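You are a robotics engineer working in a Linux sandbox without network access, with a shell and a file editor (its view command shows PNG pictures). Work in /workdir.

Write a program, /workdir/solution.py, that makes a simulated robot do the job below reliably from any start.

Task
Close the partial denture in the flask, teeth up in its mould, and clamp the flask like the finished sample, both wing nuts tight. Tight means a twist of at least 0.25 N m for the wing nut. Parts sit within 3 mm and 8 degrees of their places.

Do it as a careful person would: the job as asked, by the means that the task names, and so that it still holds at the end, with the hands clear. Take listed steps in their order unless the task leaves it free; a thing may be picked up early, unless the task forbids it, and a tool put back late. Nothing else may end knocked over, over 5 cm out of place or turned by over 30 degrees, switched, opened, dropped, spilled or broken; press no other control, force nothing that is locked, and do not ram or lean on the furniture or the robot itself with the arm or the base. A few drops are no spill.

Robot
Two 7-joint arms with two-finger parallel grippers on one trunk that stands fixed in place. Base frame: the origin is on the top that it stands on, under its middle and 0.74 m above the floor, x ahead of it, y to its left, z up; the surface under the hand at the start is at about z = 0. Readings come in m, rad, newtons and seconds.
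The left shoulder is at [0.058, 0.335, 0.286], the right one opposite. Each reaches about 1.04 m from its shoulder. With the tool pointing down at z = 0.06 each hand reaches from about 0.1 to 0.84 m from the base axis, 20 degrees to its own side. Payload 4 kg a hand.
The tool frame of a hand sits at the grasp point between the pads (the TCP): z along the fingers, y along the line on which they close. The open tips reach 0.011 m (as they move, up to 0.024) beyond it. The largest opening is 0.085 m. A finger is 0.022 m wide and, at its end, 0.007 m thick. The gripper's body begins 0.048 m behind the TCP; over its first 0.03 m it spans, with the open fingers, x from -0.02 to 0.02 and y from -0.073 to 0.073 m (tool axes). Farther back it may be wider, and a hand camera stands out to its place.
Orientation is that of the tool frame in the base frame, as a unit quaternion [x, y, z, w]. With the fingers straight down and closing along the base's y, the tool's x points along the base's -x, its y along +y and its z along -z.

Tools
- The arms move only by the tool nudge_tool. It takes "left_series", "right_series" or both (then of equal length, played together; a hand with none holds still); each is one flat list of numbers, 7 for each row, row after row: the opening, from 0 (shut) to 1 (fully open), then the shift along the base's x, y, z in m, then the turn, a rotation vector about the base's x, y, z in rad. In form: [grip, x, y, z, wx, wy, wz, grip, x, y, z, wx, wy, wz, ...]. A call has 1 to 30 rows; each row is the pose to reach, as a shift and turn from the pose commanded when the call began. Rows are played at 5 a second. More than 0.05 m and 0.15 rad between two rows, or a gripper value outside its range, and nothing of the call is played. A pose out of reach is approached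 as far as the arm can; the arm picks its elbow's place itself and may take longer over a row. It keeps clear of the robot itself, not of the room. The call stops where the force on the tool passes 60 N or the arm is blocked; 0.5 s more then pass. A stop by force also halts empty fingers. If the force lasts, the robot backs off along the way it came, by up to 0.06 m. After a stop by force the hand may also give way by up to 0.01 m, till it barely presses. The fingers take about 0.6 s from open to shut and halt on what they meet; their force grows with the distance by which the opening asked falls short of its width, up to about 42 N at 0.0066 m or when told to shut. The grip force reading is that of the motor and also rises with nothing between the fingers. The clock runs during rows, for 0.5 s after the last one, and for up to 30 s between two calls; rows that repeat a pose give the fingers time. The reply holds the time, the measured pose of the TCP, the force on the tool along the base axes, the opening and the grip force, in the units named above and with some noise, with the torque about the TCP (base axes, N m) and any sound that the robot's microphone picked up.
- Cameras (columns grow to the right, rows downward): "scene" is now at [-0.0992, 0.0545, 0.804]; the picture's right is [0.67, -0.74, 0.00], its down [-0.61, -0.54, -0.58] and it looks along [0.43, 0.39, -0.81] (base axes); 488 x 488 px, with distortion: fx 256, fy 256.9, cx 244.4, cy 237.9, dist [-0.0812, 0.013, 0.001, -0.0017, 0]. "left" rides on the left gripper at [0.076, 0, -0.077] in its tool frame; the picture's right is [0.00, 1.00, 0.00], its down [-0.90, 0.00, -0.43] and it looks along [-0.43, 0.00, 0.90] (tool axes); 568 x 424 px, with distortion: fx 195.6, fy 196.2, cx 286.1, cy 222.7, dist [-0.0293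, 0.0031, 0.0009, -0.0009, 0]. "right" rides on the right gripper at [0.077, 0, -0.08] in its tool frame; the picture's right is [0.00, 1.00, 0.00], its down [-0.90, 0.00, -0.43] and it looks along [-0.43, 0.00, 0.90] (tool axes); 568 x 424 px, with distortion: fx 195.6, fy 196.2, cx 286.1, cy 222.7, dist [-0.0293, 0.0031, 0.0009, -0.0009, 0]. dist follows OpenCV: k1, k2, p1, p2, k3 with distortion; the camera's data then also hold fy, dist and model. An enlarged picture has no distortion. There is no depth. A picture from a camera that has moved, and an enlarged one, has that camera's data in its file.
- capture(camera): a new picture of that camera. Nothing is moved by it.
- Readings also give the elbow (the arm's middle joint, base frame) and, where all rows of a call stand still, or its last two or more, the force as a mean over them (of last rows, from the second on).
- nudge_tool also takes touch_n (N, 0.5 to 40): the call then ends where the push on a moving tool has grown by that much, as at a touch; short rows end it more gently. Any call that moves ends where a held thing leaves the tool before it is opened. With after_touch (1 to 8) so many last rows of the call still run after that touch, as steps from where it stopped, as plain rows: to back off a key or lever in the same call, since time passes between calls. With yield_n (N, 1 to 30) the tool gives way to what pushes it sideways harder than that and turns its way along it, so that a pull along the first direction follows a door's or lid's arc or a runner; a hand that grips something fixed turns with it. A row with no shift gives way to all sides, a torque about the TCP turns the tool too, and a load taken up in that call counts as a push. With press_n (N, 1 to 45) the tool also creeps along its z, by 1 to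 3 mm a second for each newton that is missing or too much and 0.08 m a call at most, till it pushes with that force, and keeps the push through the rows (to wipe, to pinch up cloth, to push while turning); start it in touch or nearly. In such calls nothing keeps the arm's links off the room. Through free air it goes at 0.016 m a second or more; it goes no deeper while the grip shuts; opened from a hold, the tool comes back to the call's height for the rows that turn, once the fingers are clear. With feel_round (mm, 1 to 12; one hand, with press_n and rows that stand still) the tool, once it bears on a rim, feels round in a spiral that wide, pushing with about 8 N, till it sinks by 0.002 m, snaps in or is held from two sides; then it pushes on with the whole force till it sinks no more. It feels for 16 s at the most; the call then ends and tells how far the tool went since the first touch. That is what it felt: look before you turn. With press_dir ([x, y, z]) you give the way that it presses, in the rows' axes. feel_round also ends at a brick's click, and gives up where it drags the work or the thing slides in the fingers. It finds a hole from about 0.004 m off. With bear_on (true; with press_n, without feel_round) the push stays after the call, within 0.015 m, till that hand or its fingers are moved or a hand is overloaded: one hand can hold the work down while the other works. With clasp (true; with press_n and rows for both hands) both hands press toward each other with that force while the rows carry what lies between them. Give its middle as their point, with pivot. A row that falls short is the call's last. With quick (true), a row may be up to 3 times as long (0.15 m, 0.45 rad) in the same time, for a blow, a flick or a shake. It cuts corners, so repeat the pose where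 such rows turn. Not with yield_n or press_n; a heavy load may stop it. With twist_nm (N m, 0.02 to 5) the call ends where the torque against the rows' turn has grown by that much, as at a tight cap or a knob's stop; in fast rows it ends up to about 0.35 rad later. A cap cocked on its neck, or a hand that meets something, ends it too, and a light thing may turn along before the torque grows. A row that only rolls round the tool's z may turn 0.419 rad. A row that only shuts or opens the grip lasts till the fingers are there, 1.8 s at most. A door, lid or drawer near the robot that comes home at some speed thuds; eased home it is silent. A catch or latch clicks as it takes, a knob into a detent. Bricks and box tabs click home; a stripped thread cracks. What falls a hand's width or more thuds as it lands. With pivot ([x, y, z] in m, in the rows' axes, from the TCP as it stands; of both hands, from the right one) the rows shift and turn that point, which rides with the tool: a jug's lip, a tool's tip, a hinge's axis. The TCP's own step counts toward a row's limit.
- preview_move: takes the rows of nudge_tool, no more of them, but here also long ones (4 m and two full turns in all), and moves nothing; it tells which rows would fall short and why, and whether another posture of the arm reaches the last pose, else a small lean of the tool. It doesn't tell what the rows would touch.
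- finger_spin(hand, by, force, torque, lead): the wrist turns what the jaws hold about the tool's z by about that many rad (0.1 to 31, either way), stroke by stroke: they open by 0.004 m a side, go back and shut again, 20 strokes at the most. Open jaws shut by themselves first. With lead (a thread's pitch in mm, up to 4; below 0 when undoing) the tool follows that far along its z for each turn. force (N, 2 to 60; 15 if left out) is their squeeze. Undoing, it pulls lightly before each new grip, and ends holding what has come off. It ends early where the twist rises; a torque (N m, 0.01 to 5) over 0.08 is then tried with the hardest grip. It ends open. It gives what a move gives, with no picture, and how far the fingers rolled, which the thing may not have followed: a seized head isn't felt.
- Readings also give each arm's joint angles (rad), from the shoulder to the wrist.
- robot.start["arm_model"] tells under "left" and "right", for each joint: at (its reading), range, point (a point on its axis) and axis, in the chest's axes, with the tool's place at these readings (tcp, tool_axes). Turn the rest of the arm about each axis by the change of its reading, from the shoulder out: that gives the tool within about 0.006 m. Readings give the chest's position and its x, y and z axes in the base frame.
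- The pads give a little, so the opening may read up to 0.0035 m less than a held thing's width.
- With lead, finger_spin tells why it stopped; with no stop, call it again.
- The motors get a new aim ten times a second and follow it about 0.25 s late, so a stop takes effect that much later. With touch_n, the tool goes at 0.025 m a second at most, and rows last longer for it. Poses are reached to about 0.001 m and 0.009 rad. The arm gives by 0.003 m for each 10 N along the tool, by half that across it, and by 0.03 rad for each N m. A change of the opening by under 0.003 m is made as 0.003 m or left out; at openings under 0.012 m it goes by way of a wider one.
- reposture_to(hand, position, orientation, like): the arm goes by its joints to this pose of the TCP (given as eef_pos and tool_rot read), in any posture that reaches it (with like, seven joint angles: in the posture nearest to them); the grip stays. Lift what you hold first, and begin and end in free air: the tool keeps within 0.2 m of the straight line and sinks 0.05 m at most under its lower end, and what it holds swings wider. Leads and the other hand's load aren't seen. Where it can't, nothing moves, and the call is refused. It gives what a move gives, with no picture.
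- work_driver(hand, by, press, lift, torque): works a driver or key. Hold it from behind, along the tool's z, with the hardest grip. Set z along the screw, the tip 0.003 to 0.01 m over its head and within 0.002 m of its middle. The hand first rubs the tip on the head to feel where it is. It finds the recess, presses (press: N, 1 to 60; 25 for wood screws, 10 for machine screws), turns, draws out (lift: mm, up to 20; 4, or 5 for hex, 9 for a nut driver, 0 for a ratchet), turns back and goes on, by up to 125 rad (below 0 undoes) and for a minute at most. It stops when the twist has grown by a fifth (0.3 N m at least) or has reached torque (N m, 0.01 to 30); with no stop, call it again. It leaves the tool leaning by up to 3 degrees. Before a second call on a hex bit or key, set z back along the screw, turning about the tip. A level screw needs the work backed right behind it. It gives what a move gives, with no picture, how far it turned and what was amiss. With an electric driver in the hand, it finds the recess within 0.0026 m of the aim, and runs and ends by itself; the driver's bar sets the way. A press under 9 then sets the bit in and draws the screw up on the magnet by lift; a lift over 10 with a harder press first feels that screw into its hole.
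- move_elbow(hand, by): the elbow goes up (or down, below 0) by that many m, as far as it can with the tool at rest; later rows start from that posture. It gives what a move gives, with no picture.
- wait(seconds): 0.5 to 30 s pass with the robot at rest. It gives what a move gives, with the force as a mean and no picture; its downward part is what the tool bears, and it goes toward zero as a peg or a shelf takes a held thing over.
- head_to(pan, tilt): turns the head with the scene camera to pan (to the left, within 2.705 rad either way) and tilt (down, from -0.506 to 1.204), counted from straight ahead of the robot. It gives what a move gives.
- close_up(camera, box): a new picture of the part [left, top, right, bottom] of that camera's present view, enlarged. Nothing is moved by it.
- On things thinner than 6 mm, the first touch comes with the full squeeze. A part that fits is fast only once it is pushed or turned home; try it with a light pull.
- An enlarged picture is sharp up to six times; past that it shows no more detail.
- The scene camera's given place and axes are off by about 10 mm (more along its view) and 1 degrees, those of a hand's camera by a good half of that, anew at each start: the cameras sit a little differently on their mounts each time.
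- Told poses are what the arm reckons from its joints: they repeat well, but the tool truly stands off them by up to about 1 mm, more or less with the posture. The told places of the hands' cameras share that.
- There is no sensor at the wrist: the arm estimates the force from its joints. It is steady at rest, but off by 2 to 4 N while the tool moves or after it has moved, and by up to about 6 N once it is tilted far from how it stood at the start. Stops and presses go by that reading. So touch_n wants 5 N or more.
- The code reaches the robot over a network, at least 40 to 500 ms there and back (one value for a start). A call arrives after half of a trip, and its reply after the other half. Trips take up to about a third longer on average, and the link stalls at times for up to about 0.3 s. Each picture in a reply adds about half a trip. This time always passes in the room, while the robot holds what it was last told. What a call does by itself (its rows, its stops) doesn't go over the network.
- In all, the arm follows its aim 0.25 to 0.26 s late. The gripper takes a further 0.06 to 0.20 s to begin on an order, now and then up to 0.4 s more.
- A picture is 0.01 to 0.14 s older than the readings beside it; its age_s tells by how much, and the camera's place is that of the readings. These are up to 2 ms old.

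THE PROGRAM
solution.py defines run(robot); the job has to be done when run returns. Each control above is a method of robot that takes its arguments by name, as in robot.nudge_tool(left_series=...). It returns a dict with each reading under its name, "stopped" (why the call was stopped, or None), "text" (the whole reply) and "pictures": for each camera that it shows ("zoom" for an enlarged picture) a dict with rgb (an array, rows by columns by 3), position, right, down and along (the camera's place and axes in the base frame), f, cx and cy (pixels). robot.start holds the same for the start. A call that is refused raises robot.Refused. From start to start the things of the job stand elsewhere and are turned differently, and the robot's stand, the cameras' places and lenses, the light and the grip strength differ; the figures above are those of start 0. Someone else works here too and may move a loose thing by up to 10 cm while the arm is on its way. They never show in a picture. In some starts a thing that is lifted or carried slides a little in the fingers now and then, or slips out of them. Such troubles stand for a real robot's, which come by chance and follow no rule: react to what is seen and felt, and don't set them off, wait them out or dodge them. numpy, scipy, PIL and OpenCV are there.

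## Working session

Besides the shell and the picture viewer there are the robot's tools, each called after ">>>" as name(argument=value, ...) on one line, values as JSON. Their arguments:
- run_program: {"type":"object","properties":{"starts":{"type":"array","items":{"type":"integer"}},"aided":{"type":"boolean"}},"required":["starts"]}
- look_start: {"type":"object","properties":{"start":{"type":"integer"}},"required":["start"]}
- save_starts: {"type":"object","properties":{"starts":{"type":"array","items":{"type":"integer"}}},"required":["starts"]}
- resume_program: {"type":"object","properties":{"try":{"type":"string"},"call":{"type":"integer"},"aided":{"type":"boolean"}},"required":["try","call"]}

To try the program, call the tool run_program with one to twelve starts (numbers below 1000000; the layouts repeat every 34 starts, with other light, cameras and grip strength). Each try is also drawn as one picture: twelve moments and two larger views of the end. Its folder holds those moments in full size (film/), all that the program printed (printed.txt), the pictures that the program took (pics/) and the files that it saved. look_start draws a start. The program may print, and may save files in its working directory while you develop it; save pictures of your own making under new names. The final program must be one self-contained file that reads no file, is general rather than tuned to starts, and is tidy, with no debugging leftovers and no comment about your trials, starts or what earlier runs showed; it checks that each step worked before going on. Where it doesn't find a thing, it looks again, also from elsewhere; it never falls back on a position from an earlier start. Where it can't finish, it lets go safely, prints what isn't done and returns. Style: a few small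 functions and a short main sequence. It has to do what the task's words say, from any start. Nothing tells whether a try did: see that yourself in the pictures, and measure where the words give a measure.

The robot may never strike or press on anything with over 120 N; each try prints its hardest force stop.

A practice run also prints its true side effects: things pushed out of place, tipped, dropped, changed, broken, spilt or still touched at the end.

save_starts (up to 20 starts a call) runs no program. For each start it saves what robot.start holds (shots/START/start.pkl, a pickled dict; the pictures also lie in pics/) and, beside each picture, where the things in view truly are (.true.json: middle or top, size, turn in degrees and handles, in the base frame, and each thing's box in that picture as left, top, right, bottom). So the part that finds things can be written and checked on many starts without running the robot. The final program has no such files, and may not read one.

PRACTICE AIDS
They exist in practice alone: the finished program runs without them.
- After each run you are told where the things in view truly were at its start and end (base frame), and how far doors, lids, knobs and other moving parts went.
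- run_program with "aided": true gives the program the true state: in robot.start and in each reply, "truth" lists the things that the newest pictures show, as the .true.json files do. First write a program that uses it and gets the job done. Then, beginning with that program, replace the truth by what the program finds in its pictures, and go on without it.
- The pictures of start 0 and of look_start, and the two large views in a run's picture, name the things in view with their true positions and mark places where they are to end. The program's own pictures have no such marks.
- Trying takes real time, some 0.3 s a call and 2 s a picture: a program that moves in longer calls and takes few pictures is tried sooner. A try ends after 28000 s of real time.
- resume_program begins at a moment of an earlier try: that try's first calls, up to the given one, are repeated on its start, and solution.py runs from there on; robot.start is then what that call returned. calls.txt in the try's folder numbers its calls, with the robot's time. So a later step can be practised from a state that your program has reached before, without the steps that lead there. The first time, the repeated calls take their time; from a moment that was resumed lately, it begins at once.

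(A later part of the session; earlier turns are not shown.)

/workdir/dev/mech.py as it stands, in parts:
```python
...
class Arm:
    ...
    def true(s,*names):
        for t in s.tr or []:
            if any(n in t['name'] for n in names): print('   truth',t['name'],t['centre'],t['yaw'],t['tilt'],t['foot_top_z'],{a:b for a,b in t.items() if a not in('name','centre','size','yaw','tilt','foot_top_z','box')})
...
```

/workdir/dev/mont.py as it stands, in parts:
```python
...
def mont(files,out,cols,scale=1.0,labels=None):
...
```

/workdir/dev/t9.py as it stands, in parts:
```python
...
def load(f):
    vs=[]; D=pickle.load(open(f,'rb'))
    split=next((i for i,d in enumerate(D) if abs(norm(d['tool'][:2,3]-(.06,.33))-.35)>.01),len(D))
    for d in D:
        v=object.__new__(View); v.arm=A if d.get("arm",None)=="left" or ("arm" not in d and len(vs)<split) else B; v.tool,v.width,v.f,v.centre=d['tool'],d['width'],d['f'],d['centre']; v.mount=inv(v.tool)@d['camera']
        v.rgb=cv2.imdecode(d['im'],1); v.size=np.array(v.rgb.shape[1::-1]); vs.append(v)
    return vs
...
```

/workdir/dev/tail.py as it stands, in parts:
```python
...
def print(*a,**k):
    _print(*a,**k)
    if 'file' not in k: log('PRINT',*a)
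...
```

```bash
cd /workdir && grep -v -E "STATE|  at |preview:" runs/031_start9/log.txt | cut -c1-200 | tail -n +12 | grep -v -E "^ *[0-9.]+   o0[0-9]+ (clamp)" | head -120
```

```text
  74.9     wing nut [168.7 -314.8 8.5 | 113.1 0.0 90.0] err [ 0.3 -0.7 -0.5] yaw 2 tilt 90
  74.9     finished sample [435.5 -158.7 0.0 | 150.0 0.0 0.0] err [-0.5 -0.7  0.1] yaw 180 tilt 0
  74.9 WORKER right
  74.9 MOVE lower flask half right seat w56 r0.34 tw42 lean-0 -> r0.37 tw11 [422.5 -396.2 12.0 | 0.8 0.0 0.0] (real 135s, previews 14)
 101.7   o001 ask half 0.79 [223.5 -28.7 0.1 | 103.2 -0.0 0.0] err [0.5 0.3 0.1] yaw 0 tilt 0
 101.7      lead sk half 0.39 err [0.5 0.3 0.1] yaw 0 tilt 0
 108.1   picked w 0.056
 108.1 DROP lower flask half 0.04 [425.3 -364.1 108.6 | 8.1 -0.0 -0.1]
 113.2     reply nudge_tool ['heard: thud']
 114.8 PRINT Trouble: the lower flask half slipped out of the fingers
 138.2 ANY1 lower flask half 4 1274 0.17 [407.9 -297.9 30.3 | -148.7 -0.0 160.0] err [ 0.  -0.2  0.3] yaw 179 tilt 160 (real 227s)
 174.1 MOVE lower flask half right relay w78 r0.35 tw115 lean-0 -> r0.44 tw47 [384.2 -508.3 32.0 | 120.0 0.0 -180.0] (real 275s, previews 45)
 190.7   o002 ask half 0.79 [408.5 -298.0 30.5 | -148.1 -0.0 159.7] err [ 0.6 -0.3  0.5] yaw 180 tilt 160
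 190.7      lead sk half 0.0 err [ 0.6 -0.3  0.5] yaw -0 tilt 160
 190.7 PRINT Trouble: the lower flask half lies the other way round
 206.5 MOVE lower flask half right relay w78 r0.35 tw116 lean0 -> r0.44 tw47 [384.2 -508.3 32.0 | -60.0 0.0 180.0] (real 321s, previews 71)
 222.4   o003 ask half 0.83 [408.3 -297.9 30.4 | 31.9 0.0 -159.6] err [ 0.3 -0.2  0.4] yaw -0 tilt 160
 222.4      lead sk half 0.0 err [ 0.3 -0.2  0.4] yaw -0 tilt 160
 230.2   picked w 0.078
 237.0   sank 11.3 of 13.5 True [-1.0, 0.0, -1.9]
 259.3 ANY2 lower flask half 4 1241 0.21 [384.0 -507.9 31.2 | -59.9 1.0 -179.9] err [-0.1  0.3 -0.8] yaw 0 tilt 180 (real 412s)
 259.3 MOVE lower flask half right relay w56 r0.37 tw-31 lean-0 -> r0.40 tw25 [426.1 -503.2 32.0 | 0.0 0.0 180.0] (real 461s, previews 113)
 305.9   o004 ask half 0.75 [383.3 -508.6 32.2 | -60.0 0.0 -180.0] err [-0.7 -0.6  0.2] yaw 0 tilt 180
 305.9      lead sk half 0.01 err [-0.7 -0.6  0.2] yaw 180 tilt 180
 305.9 PRINT Trouble: the lower flask half lies the other way round
 309.0 MOVE lower flask half right relay w56 r0.37 tw-31 lean-0 -> r0.40 tw25 [426.1 -503.2 32.0 | 180.0 0.0 180.0] (real 484s, previews 126)
 320.1   o005 ask half 0.74 [383.4 -508.5 32.4 | 120.0 -0.1 179.9] err [-0.6 -0.5  0.4] yaw 180 tilt 180
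 320.1      lead sk half 0.03 err [-0.6 -0.5  0.4] yaw 180 tilt 180
 326.4   picked w 0.056
 331.7   sank 11.3 of 13.5 False [0.2, -0.9, 0.1]
 356.8 ANY3 lower flask half 4 1216 0.21 [425.7 -504.3 31.3 | 0.1 -0.3 179.7] err [-0.2 -0.4 -0.7] yaw 0 tilt 180 (real 560s)
 356.8 MOVE lower flask half right relay w56 r0.41 tw26 lean-0 -> r0.37 tw45 [321.3 -591.9 32.0 | 0.0 0.0 180.0] (real 598s, previews 142)
 401.6   o006 ask half 0.67 [426.2 -505.2 32.1 | -0.2 0.0 -180.0] err [ 0.2 -1.2  0.1] yaw -0 tilt 180
 401.6      lead sk half 0.0 err [ 0.2 -1.2  0.1] yaw 180 tilt 180
 401.6 PRINT Trouble: the lower flask half lies the other way round
 404.7 MOVE lower flask half right relay w56 r0.41 tw25 lean-0 -> r0.37 tw45 [321.3 -591.9 32.0 | 180.0 0.0 180.0] (real 621s, previews 153)
 414.7   o007 ask half 0.65 [426.1 -505.1 32.2 | 179.9 -0.0 180.0] err [ 0.1 -1.1  0.2] yaw 180 tilt 180
 414.7      lead sk half 0.0 err [ 0.1 -1.1  0.2] yaw 180 tilt 180
 423.0   picked w 0.056
 427.7   sank 11.4 of 13.5 True [-2.3, 0.9, -3.3]
 451.5 ANY4 lower flask half 4 1217 0.19 [321.5 -592.2 31.4 | 179.9 -0.5 179.1] err [-0.7  0.1 -0.6] yaw 180 tilt 180 (real 710s)
 451.5 MOVE lower flask half right setup w56 r0.62 tw-155 lean60 -> r0.59 tw26 [321.3 -591.9 34.9 | -180.0 65.0 0.0] (real 743s, previews 170)
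 492.9   o008 ask half 0.67 [322.2 -591.2 32.0 | 179.8 -0.0 180.0] err [0.2 0.8 0. ] yaw 180 tilt 180
 492.9      lead sk half 0.0 err [0.2 0.8 0. ] yaw 180 tilt 180
 501.5   picked w 0.056
 512.3   sank 11.4 of 13.5 True [1.6, 2.7, -3.6]
 524.3     reply move_elbow ['right hand out of reach, approached as far as the arm can: row 1']
 538.6 ANY5 lower flask half 4 1263 0.43 [333.6 -592.4 -1.2 | -0.2 0.6 -0.3] err [-0.3 -0.3 -1.2] yaw -0 tilt 0 (real 832s)
 538.6 MOVE lower flask half right seat w56 r0.38 tw44 lean-0 -> r0.37 tw11 [422.5 -396.2 12.0 | 0.8 0.0 0.0] (real 852s, previews 178)
 576.6   o009 ask half 0.78 [333.7 -593.1 0.3 | -0.3 0.0 0.0] err [-0.3 -1.1  0.3] yaw -0 tilt 0
 576.6      lead sk half 0.4 err [-0.3 -1.1  0.3] yaw -0 tilt 0
 583.9   picked w 0.056
 587.3   o010 ask half 0.78 [423.4 -396.8 111.4 | 1.1 0.3 0.4] err [-0.5 -0.9  0.4] yaw 0 tilt 0
 587.3   o010 ask half 0.76 [423.2 -396.8 111.2 | 1.1 0.5 0.5] err [-0.6 -0.9  0.2] yaw 0 tilt 0
 593.5   o011 ask half 0.79 [422.6 -397.2 19.8 | 0.7 -0.2 -0.3] err [-0.4 -1.2  0.8] yaw -0 tilt 0
 593.5   o011 ask half 0.80 [422.4 -397.2 19.5 | 0.7 -0.0 -0.2] err [-0.6 -1.1  0.5] yaw -0 tilt 0
 597.8   sank 6.8 of 10.4 True [-1.4, -0.7, -3.2]
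 600.5   o012 ask half 0.81 [422.1 -397.6 12.6 | 0.7 0.0 0.2] err [ 0.1 -0.7  0.6] yaw -0 tilt 0
 600.5      lead sk half 0.77 err [ 0.1 -0.7  0.6] yaw -0 tilt 0
 603.6 MOVE denture right seat w10 r0.45 tw67 lean-0 -> r0.37 tw-169 [422.1 -397.6 30.3 | 0.7 0.0 0.0] (real 898s, previews 182)
 607.6   o013 denture 0.78 [399.8 -629.6 0.1 | -154.8 -0.0 0.0] err [-0.2 -0.6 -0.2] yaw 0 tilt 0
 607.6      lead denture 0.48 err [-0.2 -0.6 -0.2] yaw 0 tilt 0
 615.7   picked w 0.0095
 615.7 DROP denture 0.06 [428.9 -446.4 48.7 | -36.4 -0.0 0.2]
 621.8 PRINT Trouble: the denture slipped out of the fingers
 642.8 ANY6 denture 4 1070 0.24 [433.8 -457.3 -0.8 | -2.4 0.6 -0.4] err [-0.1 -0.3 -1.1] yaw -0 tilt 0 (real 965s)
 642.8 MOVE denture right relay w36 r0.39 tw-74 lean-0 -> r0.40 tw-5 [426.1 -503.2 0.0 | 60.0 0.0 0.0] (real 987s, previews 190)
 676.9   o014 denture 0.74 [433.2 -457.2 0.2 | -2.0 -0.0 0.0] err [-0.8 -0.2 -0.1] yaw -0 tilt 0
 676.9      lead denture 0.48 err [-0.8 -0.2 -0.1] yaw -0 tilt 0
 685.5   picked w 0.036
 690.8   sank 11.8 of 13.5 False [-0.6, -1.0, 1.6]
 695.8 MOVE denture right seat w10 r0.41 tw84 lean-0 -> r0.37 tw11 [422.1 -397.6 30.3 | 0.7 0.0 0.0] (real 1012s, previews 194)
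 702.6     reply move_elbow ['right hand out of reach, approached as far as the arm can: row 1']
 702.6   o015 denture 0.74 [426.4 -504.7 0.0 | 59.7 -0.0 0.0] err [ 0.4 -0.7 -0.3] yaw -0 tilt 0
 702.6      lead denture 0.9 err [ 0.4 -0.7 -0.3] yaw -0 tilt 0
 711.0   picked w 0.0095
 714.6   o016 denture 0.54 [421.5 -399.3 112.2 | 1.7 0.1 -0.2] err [-1.5 -1.3 -0.1] yaw 2 tilt 0
 714.6   o016 denture 0.32 [417.5 -398.4 108.1 | 0.3 12.8 -0.1] err [-3.7 -0.4 -4.3] yaw 0 tilt 0
 714.6   o016 ask half 0.76 [422.1 -397.7 12.4 | 0.6 0.0 0.0] err [ 0.2 -0.7  0.4] yaw -0 tilt 0
 722.1   o017 denture 0.56 [422.7 -397.4 39.6 | 0.9 0.1 -0.5] err [-1.3 -1.3  0.3] yaw 1 tilt 0
 722.1   o017 denture 0.61 [422.7 -397.3 39.1 | 0.8 -1.1 -0.5] err [-1.4 -1.2 -0.2] yaw 1 tilt 0
 722.1   o017 ask half 0.81 [421.8 -397.8 12.2 | 0.6 0.0 0.0] err [-0.2 -0.8  0.2] yaw -0 tilt 0
 725.6   sank 9.5 of 12.2 True [-1.4, 1.1, -0.2]
 728.2   o018 ask half 0.81 [422.2 -397.8 12.2 | 0.6 0.0 0.0] err [ 0.2 -0.9  0.2] yaw -0 tilt 0
 728.2   o018 denture 0.73 [422.9 -397.6 30.6 | -0.2 -1.3 0.0] err [-0.3 -0.6  0.3] yaw -0 tilt 0
 728.2      lead denture 1.27 err [-0.3 -0.6  0.3] yaw -0 tilt 0
 731.2 MOVE flask ring right relay w78 r0.32 tw-17 lean-20 -> r0.48 tw-1 [384.2 -508.3 0.0 | -120.0 0.0 0.0] (real 1057s, previews 198)
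 735.3   o019 ask ring 0.73 [252.5 -435.8 0.3 | -143.9 0.1 0.0] err [-0.5 -0.8  0.3] yaw 180 tilt 0
 741.6   picked w 0.078
 746.2   sank 11.9 of 13.5 True [-0.1, -0.3, -1.2]
 748.7 MOVE flask ring right seat w56 r0.37 tw89 lean-0 -> r0.37 tw11 [422.2 -397.8 34.0 | -179.4 0.0 0.0] (real 1078s, previews 202)
 753.5   o020 ask ring 0.73 [383.5 -508.7 -0.0 | -120.1 0.0 -0.0] err [ 0.5 -0.7 -0. ] yaw 180 tilt 0
 761.7   picked w 0.056
 761.7 DROP flask ring 0.06 [407.6 -456.1 107.7 | -149.8 0.0 0.2]
 766.0 PRINT Trouble: the flask ring slipped out of the fingers
 788.2 ANY7 flask ring 4 1243 0.37 [411.9 -461.7 5.4 | -179.5 -0.2 -12.9] err [-0.  -0.4 -0.9] yaw 180 tilt 13 (real 1152s)
 788.2 MOVE flask ring right relay w78 r0.37 tw-70 lean2 -> r0.46 tw-6 [603.1 -375.9 0.0 | -100.0 0.0 0.0] (real 1174s, previews 210)
 822.1   o021 ask ring 0.66 [411.6 -461.6 6.2 | -179.4 -0.1 -13.0] err [-0.4 -0.2 -0.1] yaw 180 tilt 13
 830.5   picked w 0.078
 836.6   sank 12.5 of 13.5 False [0.5, -0.4, 1.3]
 841.3 MOVE flask ring right seat w56 r0.54 tw85 lean-0 -> r0.37 tw11 [422.2 -397.8 34.0 | -179.4 0.0 0.0] (real 1203s, previews 214)
 846.3   o022 ask ring 0.73 [602.9 -376.6 -0.1 | -100.2 0.0 -0.0] err [-0.1 -0.6 -0.1] yaw 180 tilt 0
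 853.9   picked w 0.056
 858.5   o023 ask ring 0.81 [422.4 -398.8 112.3 | -179.2 0.2 0.2] err [-0.6 -0.8  0.3] yaw 180 tilt 0
 858.5   o023 ask ring 0.80 [422.4 -398.8 112.3 | -179.2 0.1 0.2] err [-0.7 -0.8  0.3] yaw 180 tilt 0
 858.5   o023 ask half 0.78 [422.9 -396.8 12.4 | 1.5 0.1 0.0] err [-0.1 -0.8  0.4] yaw -1 tilt 0
 865.7   o024 ask ring 0.72 [423.4 -396.8 47.2 | -178.2 -0.1 0.1] err [-0.6 -0.8  0.2] yaw 180 tilt 0
 865.7   o024 ask ring 0.76 [423.5 -396.8 47.4 | -178.2 -0.0 0.1] err [-0.5 -0.8  0.4] yaw 180 tilt 0
 865.7   o024 ask half 0.79 [422.7 -397.1 12.3 | 1.5 0.0 0.0] err [-0.3 -1.1  0.3] yaw -0 tilt 0
 870.4   sank 14.0 of 17.0 True [-0.2, 0.7, -4.0]
 873.1   o025 ask half 0.72 [423.0 -397.1 12.3 | 1.9 0.0 0.1] err [ 0.  -1.1  0.3] yaw -0 tilt 0
 873.1   o025 ask ring 0.76 [423.6 -397.1 34.5 | -178.2 0.4 -0.2] err [-0.5 -1.2  0.5] yaw 180 tilt 0
 875.9 MOVE flask lid right seat w56 r0.29 tw-64 lean-0 -> r0.37 tw12 [423.6 -397.1 52.0 | 1.8 0.0 0.0] (real 1250s, previews 218)
 879.5   o026 lask lid 0.73 [334.3 -257.8 0.4 | -49.9 0.0 0.0] err [-0.7 -0.8 -0.1] yaw 180 tilt 0
 888.3   picked w 0.056
 888.3 DROP flask lid 0.04 [414.6 -374.7 106.8 | -5.6 0.0 -0.3]
 893.0 PRINT Trouble: the flask lid slipped out of the fingers
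 903.3     reply move_elbow ['right hand out of reach, approached as far as the arm can: row 1']
 918.3 ANY8 flask lid 4 951 0.12 [423.6 -390.4 56.2 | -4.7 -0.1 8.3] err [-0.5 -0.4 -0.3] yaw 180 tilt 9 (real 1322s)
 918.3 MOVE flask lid right relay w56 r0.38 tw12 lean0 -> r0.40 tw5 [426.1 -503.2 0.0 | -20.0 0.0 0.0] (real 1343s, previews 226)
```

```bash
cd /workdir && awk '$1>1204' runs/031_start25/log.txt | cut -c1-250 | head -70; echo ======; awk '$1>917' runs/031_start9/log.txt | cut -c1-250 | head -60
```

```text
1207.3 STATE 545
1207.3 MOVE wing nut left setup w40 r0.34 tw141 lean30 -> r0.38 tw52 [359.0 355.0 2.7 | -0.0 0.0 20.0] (real 1473s, previews 128)
1218.4   at left [130.8 557.0 81.5 | -170.3 -30.0 -179.9] [ -41.   32.   10.  127.   19.   46. -155.] elbow 0.64
1218.4   o032 wing nut 0.61 [102.7 551.7 8.5 | 100.0 -0.0 90.0] err [ 1.  -0.5 -0.5] yaw -0 tilt 90
1223.5 PRINT Trouble: the left hand was held up on its way
1226.7 STATE 555
1226.7 MOVE wing nut left setup w40 r0.34 tw141 lean30 -> r0.38 tw52 [359.0 355.0 2.7 | -0.0 0.0 20.0] (real 1498s, previews 131)
1231.4   at left [131.0 557.4 81.7 | -170.1 -30.3 -179.6] [ -38.   33.   14.  126.   16.   46. -152.] elbow 0.64
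1231.4   o033 wing nut 0.67 [102.4 551.9 8.6 | 100.0 -0.0 90.0] err [ 0.7 -0.3 -0.4] yaw 0 tilt 90
1236.3 PRINT Trouble: the left hand was held up on its way
1239.5 STATE 564
1239.5 MOVE wing nut left setup w40 r0.34 tw141 lean30 -> r0.38 tw52 [359.0 355.0 2.7 | -0.0 0.0 20.0] (real 1515s, previews 134)
1243.9   at left [130.8 556.7 81.7 | -170.1 -30.3 -179.8] [ -38.   33.   15.  127.   16.   46. -152.] elbow 0.64
1243.9   o034 wing nut 0.62 [102.3 552.1 8.6 | 100.0 -0.0 90.0] err [ 0.6 -0.1 -0.4] yaw -0 tilt 90
1248.7 PRINT Trouble: the left hand was held up on its way
1251.9 STATE 573
1251.9 MOVE wing nut left setup w40 r0.34 tw141 lean30 -> r0.38 tw52 [359.0 355.0 2.7 | -0.0 0.0 20.0] (real 1530s, previews 137)
1256.5   at left [130.2 556.8 81.8 | -170.1 -30.0 -179.8] [ -37.   32.   16.  127.   16.   46. -151.] elbow 0.64
1256.5   o035 wing nut 0.63 [102.3 551.9 8.6 | 100.0 -0.0 90.0] err [ 0.6 -0.3 -0.4] yaw -0 tilt 90
1261.3 PRINT Trouble: the left hand was held up on its way
1264.6 STATE 582
1264.6 MOVE wing nut left setup w40 r0.34 tw141 lean30 -> r0.38 tw52 [359.0 355.0 2.7 | -0.0 0.0 20.0] (real 1547s, previews 140)
1269.3   at left [130.8 556.4 81.9 | -170.0 -29.9 -179.6] [ -37.   32.   16.  127.   16.   46. -151.] elbow 0.64
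1269.3   o036 wing nut 0.62 [102.4 551.7 8.6 | 100.0 -0.0 90.0] err [ 0.7 -0.4 -0.4] yaw -0 tilt 90
1278.7 PRINT Trouble: the fingers did not close on the wing nut
1281.8 STATE 594
1281.8 MOVE wing nut left setup w40 r0.34 tw141 lean30 -> r0.38 tw52 [359.0 355.0 2.7 | -0.0 0.0 20.0] (real 1584s, previews 143)
1286.4   at left [130.7 557.0 82.1 | -169.9 -30.4 179.9] [ -37.   33.   15.  127.   16.   46. -152.] elbow 0.64
1286.4   o037 wing nut 0.74 [91.1 552.0 8.7 | 95.0 -0.0 90.0] err [ 0.5 -0.1 -0.3] yaw -0 tilt 90
1295.8 PRINT Trouble: the fingers did not close on the wing nut
1299.1 STATE 606
1299.1 MOVE wing nut left setup w40 r0.32 tw137 lean30 -> r0.38 tw52 [359.0 355.0 2.7 | -0.0 0.0 20.0] (real 1599s, previews 146)
1303.7   at left [119.3 554.8 81.9 | -175.1 -29.6 -180.0] [ -37.   31.   16.  130.   20.   42. -151.] elbow 0.65
1303.7   o038 wing nut 0.78 [75.6 550.5 8.7 | 94.4 -0.0 90.0] err [ 0.1 -0.7 -0.3] yaw -1 tilt 90
1312.1 PRINT Trouble: the fingers did not close on the wing nut
1315.2 STATE 617
1315.2 MOVE wing nut left setup w40 r0.31 tw135 lean30 -> r0.38 tw52 [359.0 355.0 2.7 | -0.0 0.0 20.0] (real 1614s, previews 149)
1320.2   at left [104.9 553.1 81.8 | -175.4 -30.0 179.8] [ -37.   31.   17.  132.   22.   40. -151.] elbow 0.65
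1320.2   o039 wing nut 0.65 [62.4 548.8 8.7 | 94.1 -0.0 90.0] err [ 0.8 -0.5 -0.3] yaw 0 tilt 90
1330.0 PRINT Trouble: the fingers did not close on the wing nut
1330.0 PRINT Stopped, as the fingers did not close on the wing nut. Not done: the wing nut is not in its place; the wing nut is not in its place
1338.2   at left [266.4 614.1 329.9 | 144.1 0.0 180.0] [-45.   6.  11.  96.  -1.  78. -89.] elbow 0.7
1338.2 END real 1631 calls 631 previews 151
======
 918.3   at right [392.3 -424.0 209.8 | -142.7 0.0 180.0] [  -1.   12.   18.  113.   -4.   56. -122.] elbow 0.7
 918.3 ANY8 flask lid 4 951 0.12 [423.6 -390.4 56.2 | -4.7 -0.1 8.3] err [-0.5 -0.4 -0.3] yaw 180 tilt 9 (real 1322s)
 918.3 STATE 605
 918.3 MOVE flask lid right relay w56 r0.38 tw12 lean0 -> r0.40 tw5 [426.1 -503.2 0.0 | -20.0 0.0 0.0] (real 1343s, previews 226)
 954.3   at right [422.5 -401.8 137.8 | -4.8 -0.2 -172.0] [-30.  24. -16. 114.  -2.  45.  12.] elbow 0.67
 954.3   o027 lask lid 0.76 [423.7 -391.2 56.4 | -5.0 -0.2 8.3] err [-0.5 -1.3 -0.2] yaw 180 tilt 9
 962.6   picked w 0.056
 965.5   at right [425.0 -503.1 38.4 | -20.0 -0.2 179.8] [-28.  37.  -4. 114.   6.  29.   0.] elbow 0.62
 967.4   sank 11.4 of 13.5 True [-0.1, -0.8, -0.4]
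 972.8 STATE 624
 972.8 MOVE flask lid right seat w56 r0.40 tw5 lean-0 -> r0.37 tw12 [423.6 -397.1 52.0 | 1.8 0.0 0.0] (real 1370s, previews 230)
 975.2   at right [426.2 -502.9 81.4 | -20.0 -0.2 179.8] [-29.  32.  -5. 112.   5.  36.   1.] elbow 0.65
 975.2   o028 lask lid 0.72 [425.5 -505.0 0.2 | -19.9 0.0 0.0] err [-0.5 -1.  -0.3] yaw 180 tilt 0
 983.3   picked w 0.056
 986.1   at right [423.5 -397.0 138.6 | 2.2 0.1 -180.0] [-20.  22. -12. 115.   7.  44.   6.] elbow 0.68
 986.1   o029 lask lid 0.84 [423.7 -398.3 111.8 | 2.2 -0.4 0.4] err [-0.4 -1.3  0.3] yaw 180 tilt 0
 986.1   o029 lask lid 0.71 [423.1 -398.1 111.1 | 2.4 0.3 0.4] err [-0.9 -1.2 -0.4] yaw 180 tilt 0
 986.1   o029 ask ring 0.70 [422.7 -398.2 34.2 | -178.8 -0.1 -0.0] err [-0.3 -1.2  0.2] yaw 180 tilt 0
 992.7   o030 lask lid 0.81 [422.6 -397.8 62.1 | 1.2 -0.2 0.0] err [-0.4 -0.8 -0.4] yaw 180 tilt 0
 992.7   o030 lask lid 0.78 [422.8 -397.8 62.3 | 1.2 -0.4 0.0] err [-0.3 -0.8 -0.2] yaw 180 tilt 0
 992.7   o030 ask ring 0.83 [422.5 -398.2 34.1 | -178.7 -0.0 0.0] err [-0.5 -1.2  0.1] yaw 180 tilt 0
 997.4   sank 9.7 of 12.9 True [-1.5, -1.2, -1.7]
 999.9   o031 ask ring 0.76 [422.6 -398.3 34.2 | -178.7 -0.1 -0.0] err [-0.3 -1.3  0.2] yaw 180 tilt 0
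 999.9   o031 lask lid 0.77 [422.6 -398.7 52.5 | 1.2 -0.2 0.3] err [-0.4 -0.8 -0. ] yaw 180 tilt 0
1002.8 STATE 651
1009.7   at right [265.6 -612.6 329.6 | -144.4 0.3 -179.9] [-33.   5.  23.  97.  -3.  78. -87.] elbow 0.7
1009.7 MOVE pressure bar left relay w22 r0.48 tw17 lean-0 -> r0.45 tw8 [230.4 -83.1 0.0 | 120.0 0.0 0.0] (real 1419s, previews 235)
1014.3     reply nudge_tool ['stops so far: 1', 'stopped in row 18 (left hand): the arm was blocked; the commanded pose is now the measured one']
1014.3 PRINT Trouble: the left hand was held up on its way
1014.3 STATE 658
1014.3 MOVE pressure bar left relay w22 r0.48 tw17 lean-0 -> r0.45 tw8 [230.4 -83.1 0.0 | 120.0 0.0 0.0] (real 1424s, previews 238)
1016.9     reply nudge_tool ['stops so far: 2', 'stopped in row 6 (left hand): the arm was blocked (hand on something outside); the commanded pose is now the measured one']
1016.9 PRINT Trouble: the left hand was held up on its way
1016.9 STATE 662
1016.9 MOVE pressure bar left relay w22 r0.48 tw17 lean-0 -> r0.45 tw8 [230.4 -83.1 0.0 | 120.0 0.0 0.0] (real 1427s, previews 241)
1019.7     reply nudge_tool ['stops so far: 3', 'stopped in row 7 (left hand): the arm was blocked (hand on something outside); the commanded pose is now the measured one']
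1019.7 PRINT Trouble: the left hand was held up on its way
1019.7 STATE 666
1019.7 MOVE pressure bar left relay w22 r0.48 tw17 lean-0 -> r0.45 tw8 [230.4 -83.1 0.0 | 120.0 0.0 0.0] (real 1431s, previews 244)
1022.5     reply nudge_tool ['stops so far: 4', 'stopped in row 7 (left hand): the arm was blocked (hand on something outside); the commanded pose is now the measured one']
1022.5 PRINT Trouble: the left hand was held up on its way
1022.5 STATE 670
1022.5 MOVE pressure bar left relay w22 r0.48 tw17 lean-0 -> r0.45 tw8 [230.4 -83.1 0.0 | 120.0 0.0 0.0] (real 1434s, previews 247)
1025.4     reply nudge_tool ['stops so far: 5', 'stopped in row 7 (left hand): the arm was blocked (hand on something outside); the commanded pose is now the measured one']
1025.4 PRINT Trouble: the left hand was held up on its way
1025.4 STATE 674
1025.4 MOVE pressure bar left relay w22 r0.48 tw17 lean-0 -> r0.45 tw8 [230.4 -83.1 0.0 | 120.0 0.0 0.0] (real 1438s, previews 250)
1027.7     reply nudge_tool ['stops so far: 6', 'stopped in row 4 (left hand): the arm was blocked (hand on something outside); the commanded pose is now the measured one']
1027.7 PRINT Trouble: the left hand was held up on its way
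1027.7 STATE 678
1027.7 MOVE pressure bar left relay w22 r0.48 tw17 lean-0 -> r0.45 tw8 [230.4 -83.1 0.0 | 120.0 0.0 0.0] (real 1441s, previews 253)
1030.3     reply nudge_tool ['stops so far: 7', 'stopped in row 6 (left hand): the arm was blocked (hand on something outside); the commanded pose is now the measured one']
1030.3 PRINT Trouble: the left hand was held up on its way
1030.3 STATE 682
1030.3 MOVE pressure bar left relay w22 r0.48 tw17 lean-0 -> r0.45 tw8 [230.4 -83.1 0.0 | 120.0 0.0 0.0] (real 1444s, previews 256)
1032.6     reply nudge_tool ['stops so far: 8', 'stopped in row 4 (left hand): the arm was blocked (hand on something outside); the commanded pose is now the measured one']
1032.6 PRINT Trouble: the left hand was held up on its way
1032.6 PRINT Stopped, as the left hand was held up on its way. Not done: the pressure bar is not in its place; the wing nut is not in its place; the wing nut is not in its place
1037.5     reply nudge_tool ['stops so far: 8']
1040.1     reply nudge_tool ['stops so far: 8']
```

```bash
cd /workdir && ls runs/031_start9/ | head -30; ls runs/031_start9/film; sed -n 650,662p runs/031_start9/calls.txt | cut -c1-600; cat dev/mont.py; cat dev/t12.py | head -80
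```

```text
any1.jpg
any1.pkl
any2.jpg
any2.pkl
any3.jpg
any3.pkl
any4.jpg
any4.pkl
any5.jpg
any5.pkl
any6.jpg
any6.pkl
any7.jpg
any7.pkl
any8.jpg
any8.pkl
calls.txt
carve1.png
film
film.png
log.txt
map.pkl
o001.jpg
o002.jpg
o003.jpg
o004.jpg
o005.jpg
o006.jpg
o007.jpg
o008.jpg
00_0s.png
01_26s.png
02_61s.png
03_102s.png
04_129s.png
05_190s.png
06_290s.png
07_387s.png
08_510s.png
09_634s.png
10_875s.png
11_1040s.png
650 1001.5 s nudge_tool
651 1002.8 s nudge_tool
652 1003.4 s preview_move
653 1008.0 s nudge_tool
654 1009.7 s nudge_tool
655 1009.8 s preview_move
656 1010.0 s preview_move
657 1010.2 s preview_move
658 1014.3 s nudge_tool
659 1014.9 s preview_move
660 1015.0 s preview_move
661 1015.2 s preview_move
662 1016.9 s nudge_tool
import sys,cv2,numpy as np
def mont(files,out,cols,scale=1.0,labels=None):
    ims=[cv2.imread(f) if isinstance(f,str) else f for f in files]
    ims=[cv2.resize(i,None,fx=scale,fy=scale,interpolation=cv2.INTER_AREA if scale<1 else cv2.INTER_CUBIC) for i in ims]
    h=max(i.shape[0] for i in ims); w=max(i.shape[1] for i in ims)
    rows=(len(ims)+cols-1)//cols
    M=np.zeros((rows*h,cols*w,3),np.uint8)
    for k,i in enumerate(ims):
        r,c=divmod(k,cols); M[r*h:r*h+i.shape[0],c*w:c*w+i.shape[1]]=i
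        if labels: cv2.putText(M,str(labels[k]),(c*w+4,r*h+16),0,0.5,(0,255,255),1)
    cv2.imwrite(out,M)
if __name__=='__main__':
    out=sys.argv[1]; cols=int(sys.argv[2]); sc=float(sys.argv[3]); mont(sys.argv[4:],out,cols,sc,[f.split('/')[-1] for f in sys.argv[4:]])
# offline planning on the true layouts with a kinematic stand-in for the robot
exec(open('/workdir/dev/t7.py').read().split("if __name__")[0].replace("make_way=lambda *a:None; ","").replace("; Arm.reaches=lambda s,*p:True",""))
exec(open('/workdir/dev/x_rep.py').read().split('def run')[0])
class Fake:
    class Refused(Exception): pass
    def __init__(s,k): s.start=pickle.load(open(f'/workdir/shots/{k}/start.pkl','rb')); s.r={k:v for k,v in s.start.items() if k.startswith(('left_','right_'))}; s.prev=0; s.low=1
    def arm(s,k): n=next(x for x in k if x.endswith('_series')); a=Arm(s,n[:-7]); a.readings=s.r; return a,np.array(k[n]).reshape(-1,7)
    def go(s,a,rows):
        P=[]; last=np.zeros(6)
        for r in rows[:,1:]:
            n=int(max(norm(r[:3]-last[:3])/.05,norm(r[3:]-last[3:])/.3))+1; p0=changed(a.pose,last)
            P+=between(p0,changed(a.pose,r),.05,.2); last=r
        F=a.foresee(a.joints,P); R=a.model['range']; ok=((F[:,:7]>=R[:,0]-.03)&(F[:,:7]<=R[:,1]+.03)).all()
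        return P[-1],F,ok
    def put(s,a,T,q,e):
        n=a.name; s.r=dict(s.r); s.r[n+'_eef_pos']=T[:3,3]; s.r[n+'_tool_rot']=Rot.from_matrix(T[:3,:3]).as_quat(); s.r[n+'_joint angles']=q
        b=-a.side*q[0]; s.r[n+'_elbow']=np.r_[a.column+.421*np.sin(q[1])*np.array([np.cos(b),np.sin(b)]),e]
    def nudge_tool(s,**k):
        a,rows=s.arm(k); T,F,ok=s.go(a,rows); s.low=min(s.low,F[:,7].min())
        if not ok: print('   limit!',np.degrees(F[-1,:7]).round())
        s.put(a,T,F[-1,:7],F[-1,7]); return dict(s.r,stopped=None)
    def preview_move(s,**k):
        s.prev+=1; a,rows=s.arm(k); return dict(text='every row is in reach' if s.go(a,rows)[2] else 'no')
    def move_elbow(s,hand,by):
        a=Arm(s,hand); a.readings=s.r; q=a.posture(a.pose); q[6]=a.joints[6]+wrap(q[6]-a.joints[6]); F=a.foresee(q,[a.pose]); s.put(a,a.pose,F[-1,:7],F[-1,7]); return dict(s.r,stopped=None)
def carry(b,p,m):
    a=m.arm; a.opening=min(WIDEST,m.grip.width+SPARE); T=p.pose@m.grip.pose; travel(b,a,raised(T,HOVER)); a.move(T); a.load,a.grip=p,m.grip; a.move(raised(T,.015))
    travel(b,a,raised(m.goal@m.grip.pose,.012 if m.result is not None else .112-m.goal[2,3])); a.move(m.goal@m.grip.pose); a.load=None; a.move(raised(a.pose,.04))
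if __name__=='__main__':
  for k in map(int,sys.argv[1:]):
    R=Fake(k); b=setup(k,R); t=time.time(); choose_worker(b); out=[]
    for a in b.arms: make_way(b,a)
    for p in b.parts:
        for i in range(5):
            if p.seated or (p is b.clamp and can_work(b.room([p]),b.worker,p.pose)): break
            try:
                m=next_move(b,p); q=m.arm.polar(p.pose@m.grip.pose); e=m.arm.polar(m.goal@m.grip.pose); carry(b,p,m)
            except Trouble as e:
                out.append(p.kind.name[-4:]+' FAIL '+str(e)); p.seated=True; p.pose=p.seat if p.base else p.pose
                for a in b.arms: a.load=None
                break
            if m.result is None: p.pose=m.goal; p.seated=True
            else:
                out.append(f"{p.kind.name[-4:] if m.goal is m.result or np.allclose(m.goal,m.result) else 'UP'}:{m.arm.name[0]} w{m.grip.width*1e3:.0f} l{np.degrees(q[4]):.0f} t{np.degrees(q[3]):.0f}>{np.degrees(e[3]):.0f} d{norm(m.goal[:2,3]-p.pose[:2,3])*100:.0f}")
                p.pose=m.result
    print(k,b.worker.name[0],round(time.time()-t),R.prev,round(R.low,2),'; '.join(out),flush=True)
```

View /workdir/runs/031_start9/film.png

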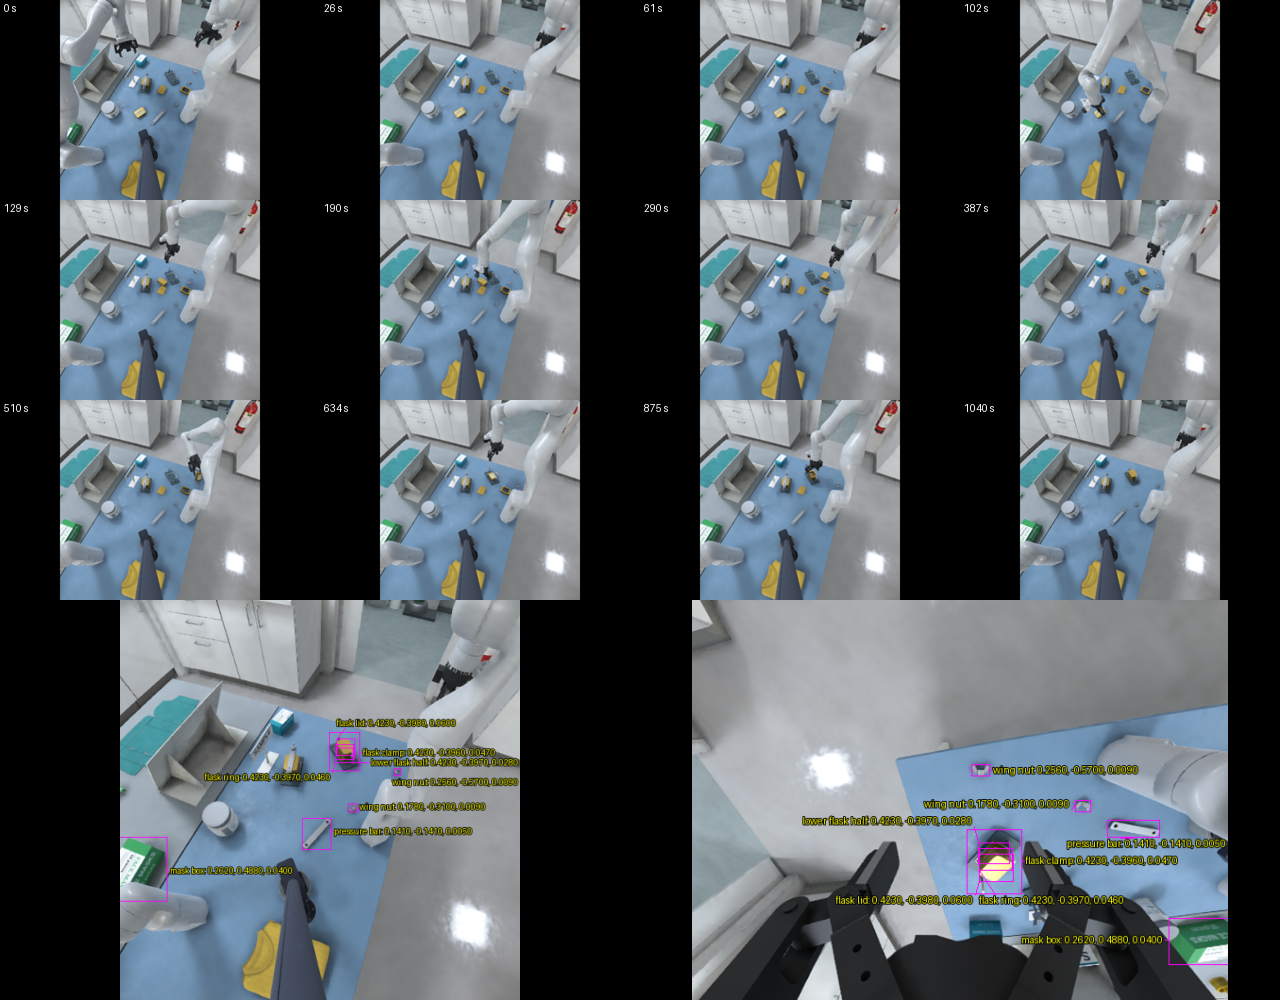

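```bash
cd /workdir && python - <<'E'
import gzip,pickle,numpy as np,glob
np.set_printoptions(precision=3,suppress=True,linewidth=200)
from scipy.spatial.transform import Rotation as Rot
for c in (651,658,662,666,670,682):
    root,memo,rd,n=pickle.load(gzip.open(f'runs/031_start9/state{c}.pkl'))
    r=rd[0]; print(c,r['t'],np.array(r['left_eef_pos']),Rot.from_quat(r['left_tool_rot']).as_euler('ZYX',degrees=True),np.degrees(r['left_joint angles']),r['left_elbow'],r['left_wrist_force'])
E
grep -E "at left|MOUNT|move_elbow" runs/031_start9/log.txt | head -20; cat shots/9/pics/*scene.true.json 2>/dev/null | python -c "
import json,sys
d=json.load(sys.stdin)
for t in (d if isinstance(d,list) else d['things']): print(t['name'],t.get('centre'),t.get('size'),t.get('yaw'))" ; ls shots/9 shots/9/pics
```

```text
651 42.6 [0.265 0.613 0.33 ] [ 143.892    0.324 -179.744] [-11.001   6.818  49.618  97.288  -5.5    78.724 -82.277] [0.1119, 0.348, 0.7029] [1.1, -1.3, 0.5]
658 1014.3 [0.481 0.318 0.228] [  38.095   -8.748 -173.659] [ 21.486  18.908  16.215 100.497   6.417  59.588 -48.014] [0.19, 0.2839, 0.6831] [6.2, 0.7, 4.6]
662 1016.9 [0.529 0.292 0.234] [  12.126  -15.117 -168.806] [ 22.116  19.996   8.995  99.294  16.902  53.514 -36.727] [0.1968, 0.28, 0.681] [3.6, 1.5, -0.7]
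666 1019.7 [0.562 0.255 0.252] [  -0.007  -19.416 -169.757] [ 19.309  19.595   2.177  97.517  19.71   49.102 -30.309] [0.1951, 0.2881, 0.682] [2.7, 1.5, 1.7]
670 1022.5 [0.584 0.21  0.266] [ -21.449  -21.692 -160.607] [ 21.601  20.283  -3.724  97.002  30.997  46.581 -25.726] [0.1972, 0.2809, 0.6809] [4.5, 4.4, 3.8]
682 1030.3 [0.58  0.14  0.279] [ -31.853  -22.572 -163.884] [ 15.584  20.913 -17.303  93.908  30.481  46.925 -19.481] [0.2041, 0.295, 0.6799] [2.1, 5.6, 2.5]
  14.4     reply move_elbow ['left hand out of reach, approached as far as the arm can: row 1']
  14.4   at left [265.8 612.7 330.6 | 143.7 0.1 -179.9] [-10.   7.  51.  97.  -6.  79. -82.] elbow 0.7
  20.4   at left [402.1 402.7 329.5 | 102.3 -0.2 -179.9] [ 14.   6.  29.  97.  -3.  78. -87.] elbow 0.7
  25.3 MOUNT left 0.83 [  5.6   6.2  -7.7 -12.7  -7.9   1.1]
  30.3   at left [363.4 155.3 330.3 | 59.9 -0.0 179.8] [ 36.   6.   8.  96.  -1.  78. -89.] elbow 0.71
  34.6   at left [168.6 -2.5 330.2 | 18.1 0.0 179.8] [ 59.   6. -14.  96.   1.  78. -92.] elbow 0.7
  42.6   at left [265.3 612.9 329.6 | 143.9 0.3 -179.7] [-11.   7.  50.  97.  -6.  79. -82.] elbow 0.7
  52.0 MOUNT right 0.89 [ 1.5  2.8 -9.   6.5  0.5  4.4]
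 524.3     reply move_elbow ['right hand out of reach, approached as far as the arm can: row 1']
 702.6     reply move_elbow ['right hand out of reach, approached as far as the arm can: row 1']
 903.3     reply move_elbow ['right hand out of reach, approached as far as the arm can: row 1']
1040.1   at left [264.9 611.3 329.0 | 144.8 -0.2 178.9] [-32.   5.  23.  98.  -2.  77. -88.] elbow 0.7
flask clamp [0.423, -0.396, 0.047] [0.148, 0.08, 0.094] 1.0
lower flask half [0.223, -0.029, 0.016] [0.078, 0.056, 0.032] 103.0
partial denture [0.4, -0.629, 0.008] [0.036, 0.015, 0.015] -155.0
flask ring [0.253, -0.435, 0.012] [0.078, 0.056, 0.024] 36.0
flask lid [0.34, -0.261, 0.008] [0.078, 0.056, 0.015] 130.0
pressure bar [0.141, -0.141, 0.005] [0.142, 0.022, 0.01] -65.0
wing nut [0.309, -0.514, 0.009] [0.04, 0.017, 0.021] -78.0
wing nut [0.178, -0.31, 0.009] [0.04, 0.017, 0.021] 111.0
sample sign [0.517, -0.077, 0.081] [0.16, 0.05, 0.162] -45.0
finished sample [0.436, -0.158, 0.049] [0.156, 0.08, 0.098] -30.0
gauze box [0.697, -0.208, 0.03] [0.11, 0.06, 0.06] -54.0
pumice tub [0.315, 0.16, 0.05] [0.1, 0.1, 0.1] -25.0
shots/9:
pics
start.pkl

shots/9/pics:
000_left.json
000_left.png
000_left.true.json
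000_right.json
000_right.png
000_right.true.json
000_scene.json
000_scene.png
000_scene.true.json
```

View /workdir/runs/031_start9/carve1.png

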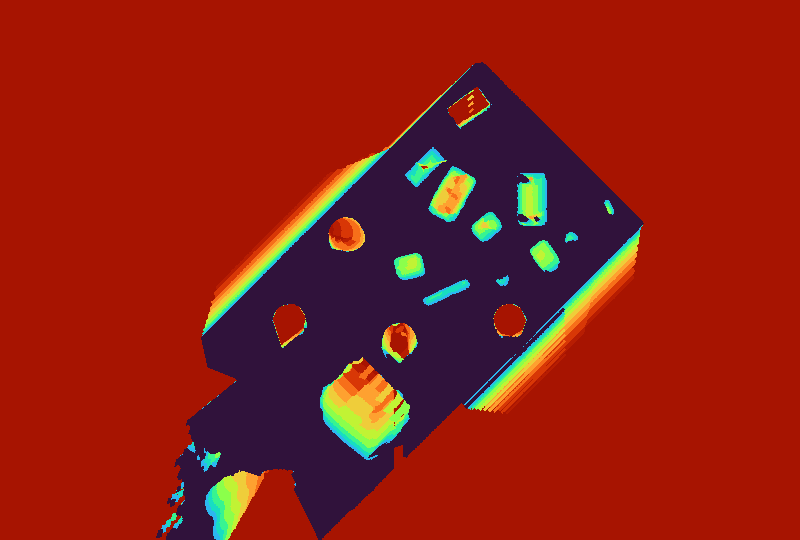

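```bash
cd /workdir && python - <<'E'
import json,glob,collections,numpy as np
D=collections.defaultdict(list)
for f in glob.glob('shots/*/pics/*.true.json'):
    d=json.load(open(f)); k=int(f.split('/')[1])
    for t in (d if isinstance(d,list) else d['things']):
        if 'centre' in t and 'size' in t: D[t['name']].append((k,*t['centre'],*t['size']))
        else: D[t['name']+'?'].append((k,0,0,0,0,0,0))
for n,v in D.items():
    v=np.array(v); print(n,len(set(v[:,0])),'top',(v[:,3]+v[:,6]/2).min().round(3),(v[:,3]+v[:,6]/2).max().round(3),'size',v[:,4:].max(0))
E
ls shots | wc -l; python dev/mont.py /tmp/m.png 3 0.9 shots/9/pics/000_scene.png shots/9/pics/000_left.png runs/031_start9/film/11_1040s.png
```

```text
flask clamp 34 top 0.094 0.094 size [0.148 0.08  0.094]
lower flask half 34 top 0.032 0.032 size [0.078 0.056 0.032]
partial denture 34 top 0.016 0.016 size [0.036 0.015 0.015]
flask ring 34 top 0.024 0.024 size [0.078 0.056 0.024]
flask lid 34 top 0.016 0.016 size [0.078 0.056 0.015]
pressure bar 34 top 0.01 0.01 size [0.142 0.022 0.01 ]
wing nut 34 top 0.02 0.02 size [0.04  0.017 0.021]
folded yellow t-shirt 26 top 0.02 0.042 size [0.189 0.229 0.021]
sample sign 15 top 0.162 0.162 size [0.16  0.05  0.162]
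finished sample 30 top 0.098 0.098 size [0.156 0.08  0.098]
gauze box 12 top 0.06 0.06 size [0.11 0.06 0.06]
pumice tub 8 top 0.1 0.1 size [0.1 0.1 0.1]
34
```

View /tmp/m.png

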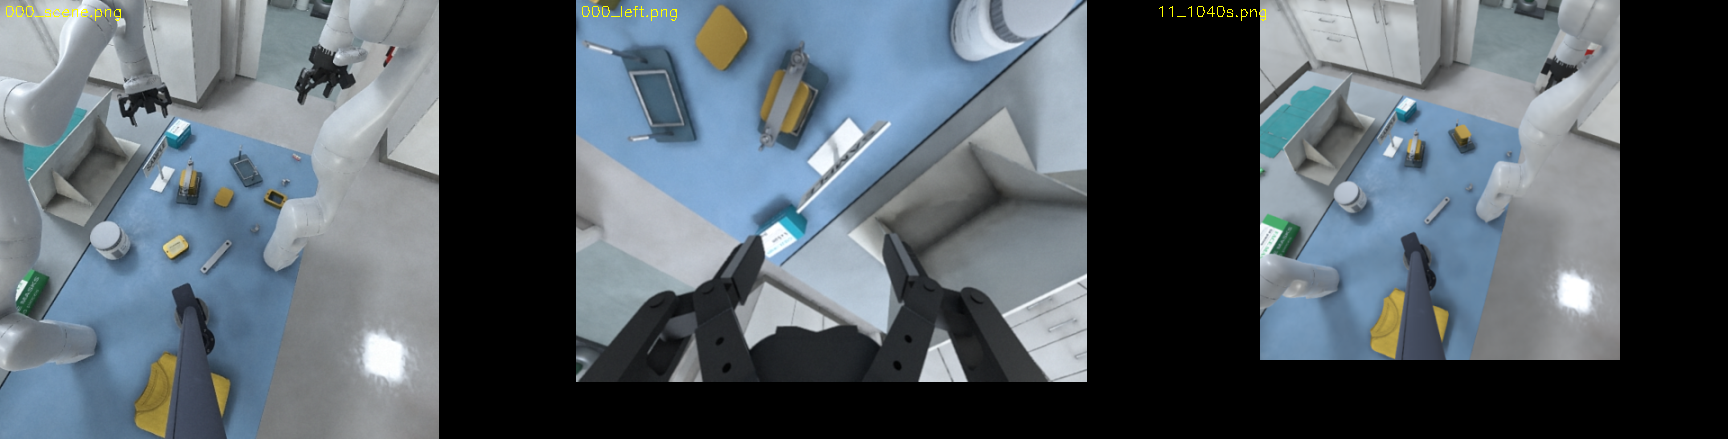

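```bash
cd /workdir && sed -n 1,14p dev/t9.py | cut -c1-260; python - <<'E'
import pickle,cv2,numpy as np,sys
sys.path.insert(0,'dev')
from mont import mont
V=pickle.load(open('runs/031_start9/views1.pkl','rb'))
ims=[cv2.imdecode(v['im'],1) for v in V]
for i in range(0,len(V),6): print(i,V[i]['arm'],V[i]['camera'][:3,3].round(3))
mont(ims[:12],'/tmp/m.png',3,0.8,list(range(12)))
E
```

```text
# offline identify on saved views: t9.py runs/028_start3/views1.pkl ...
import pickle,glob,sys,re,time
sys.path.insert(0,'/workdir/dev'); from truth import layouts
exec(''.join(open(f).read() for f in sorted(glob.glob('/workdir/src/[a-d]_*.py'))))
np.set_printoptions(precision=1,suppress=True,linewidth=200)
class A: mount_error=np.zeros(6)
class B(A): pass
def load(f):
    vs=[]; D=pickle.load(open(f,'rb'))
    split=next((i for i,d in enumerate(D) if abs(norm(d['tool'][:2,3]-(.06,.33))-.35)>.01),len(D))
    for d in D:
        v=object.__new__(View); v.arm=A if d.get("arm",None)=="left" or ("arm" not in d and len(vs)<split) else B; v.tool,v.width,v.f,v.centre=d['tool'],d['width'],d['f'],d['centre']; v.mount=inv(v.tool)@d['camera']
        v.rgb=cv2.imdecode(d['im'],1); v.size=np.array(v.rgb.shape[1::-1]); vs.append(v)
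    return vs
0 left [0.39  0.484 0.417]
6 left [0.41  0.223 0.418]
12 left [0.249 0.017 0.418]
18 right [-0.25  -0.505  0.419]
24 right [-0.055 -0.667  0.418]
30 right [ 0.199 -0.658  0.418]
36 right [ 0.384 -0.48   0.419]
42 right [ 0.399 -0.226  0.418]
48 right [ 0.242 -0.025  0.419]
```

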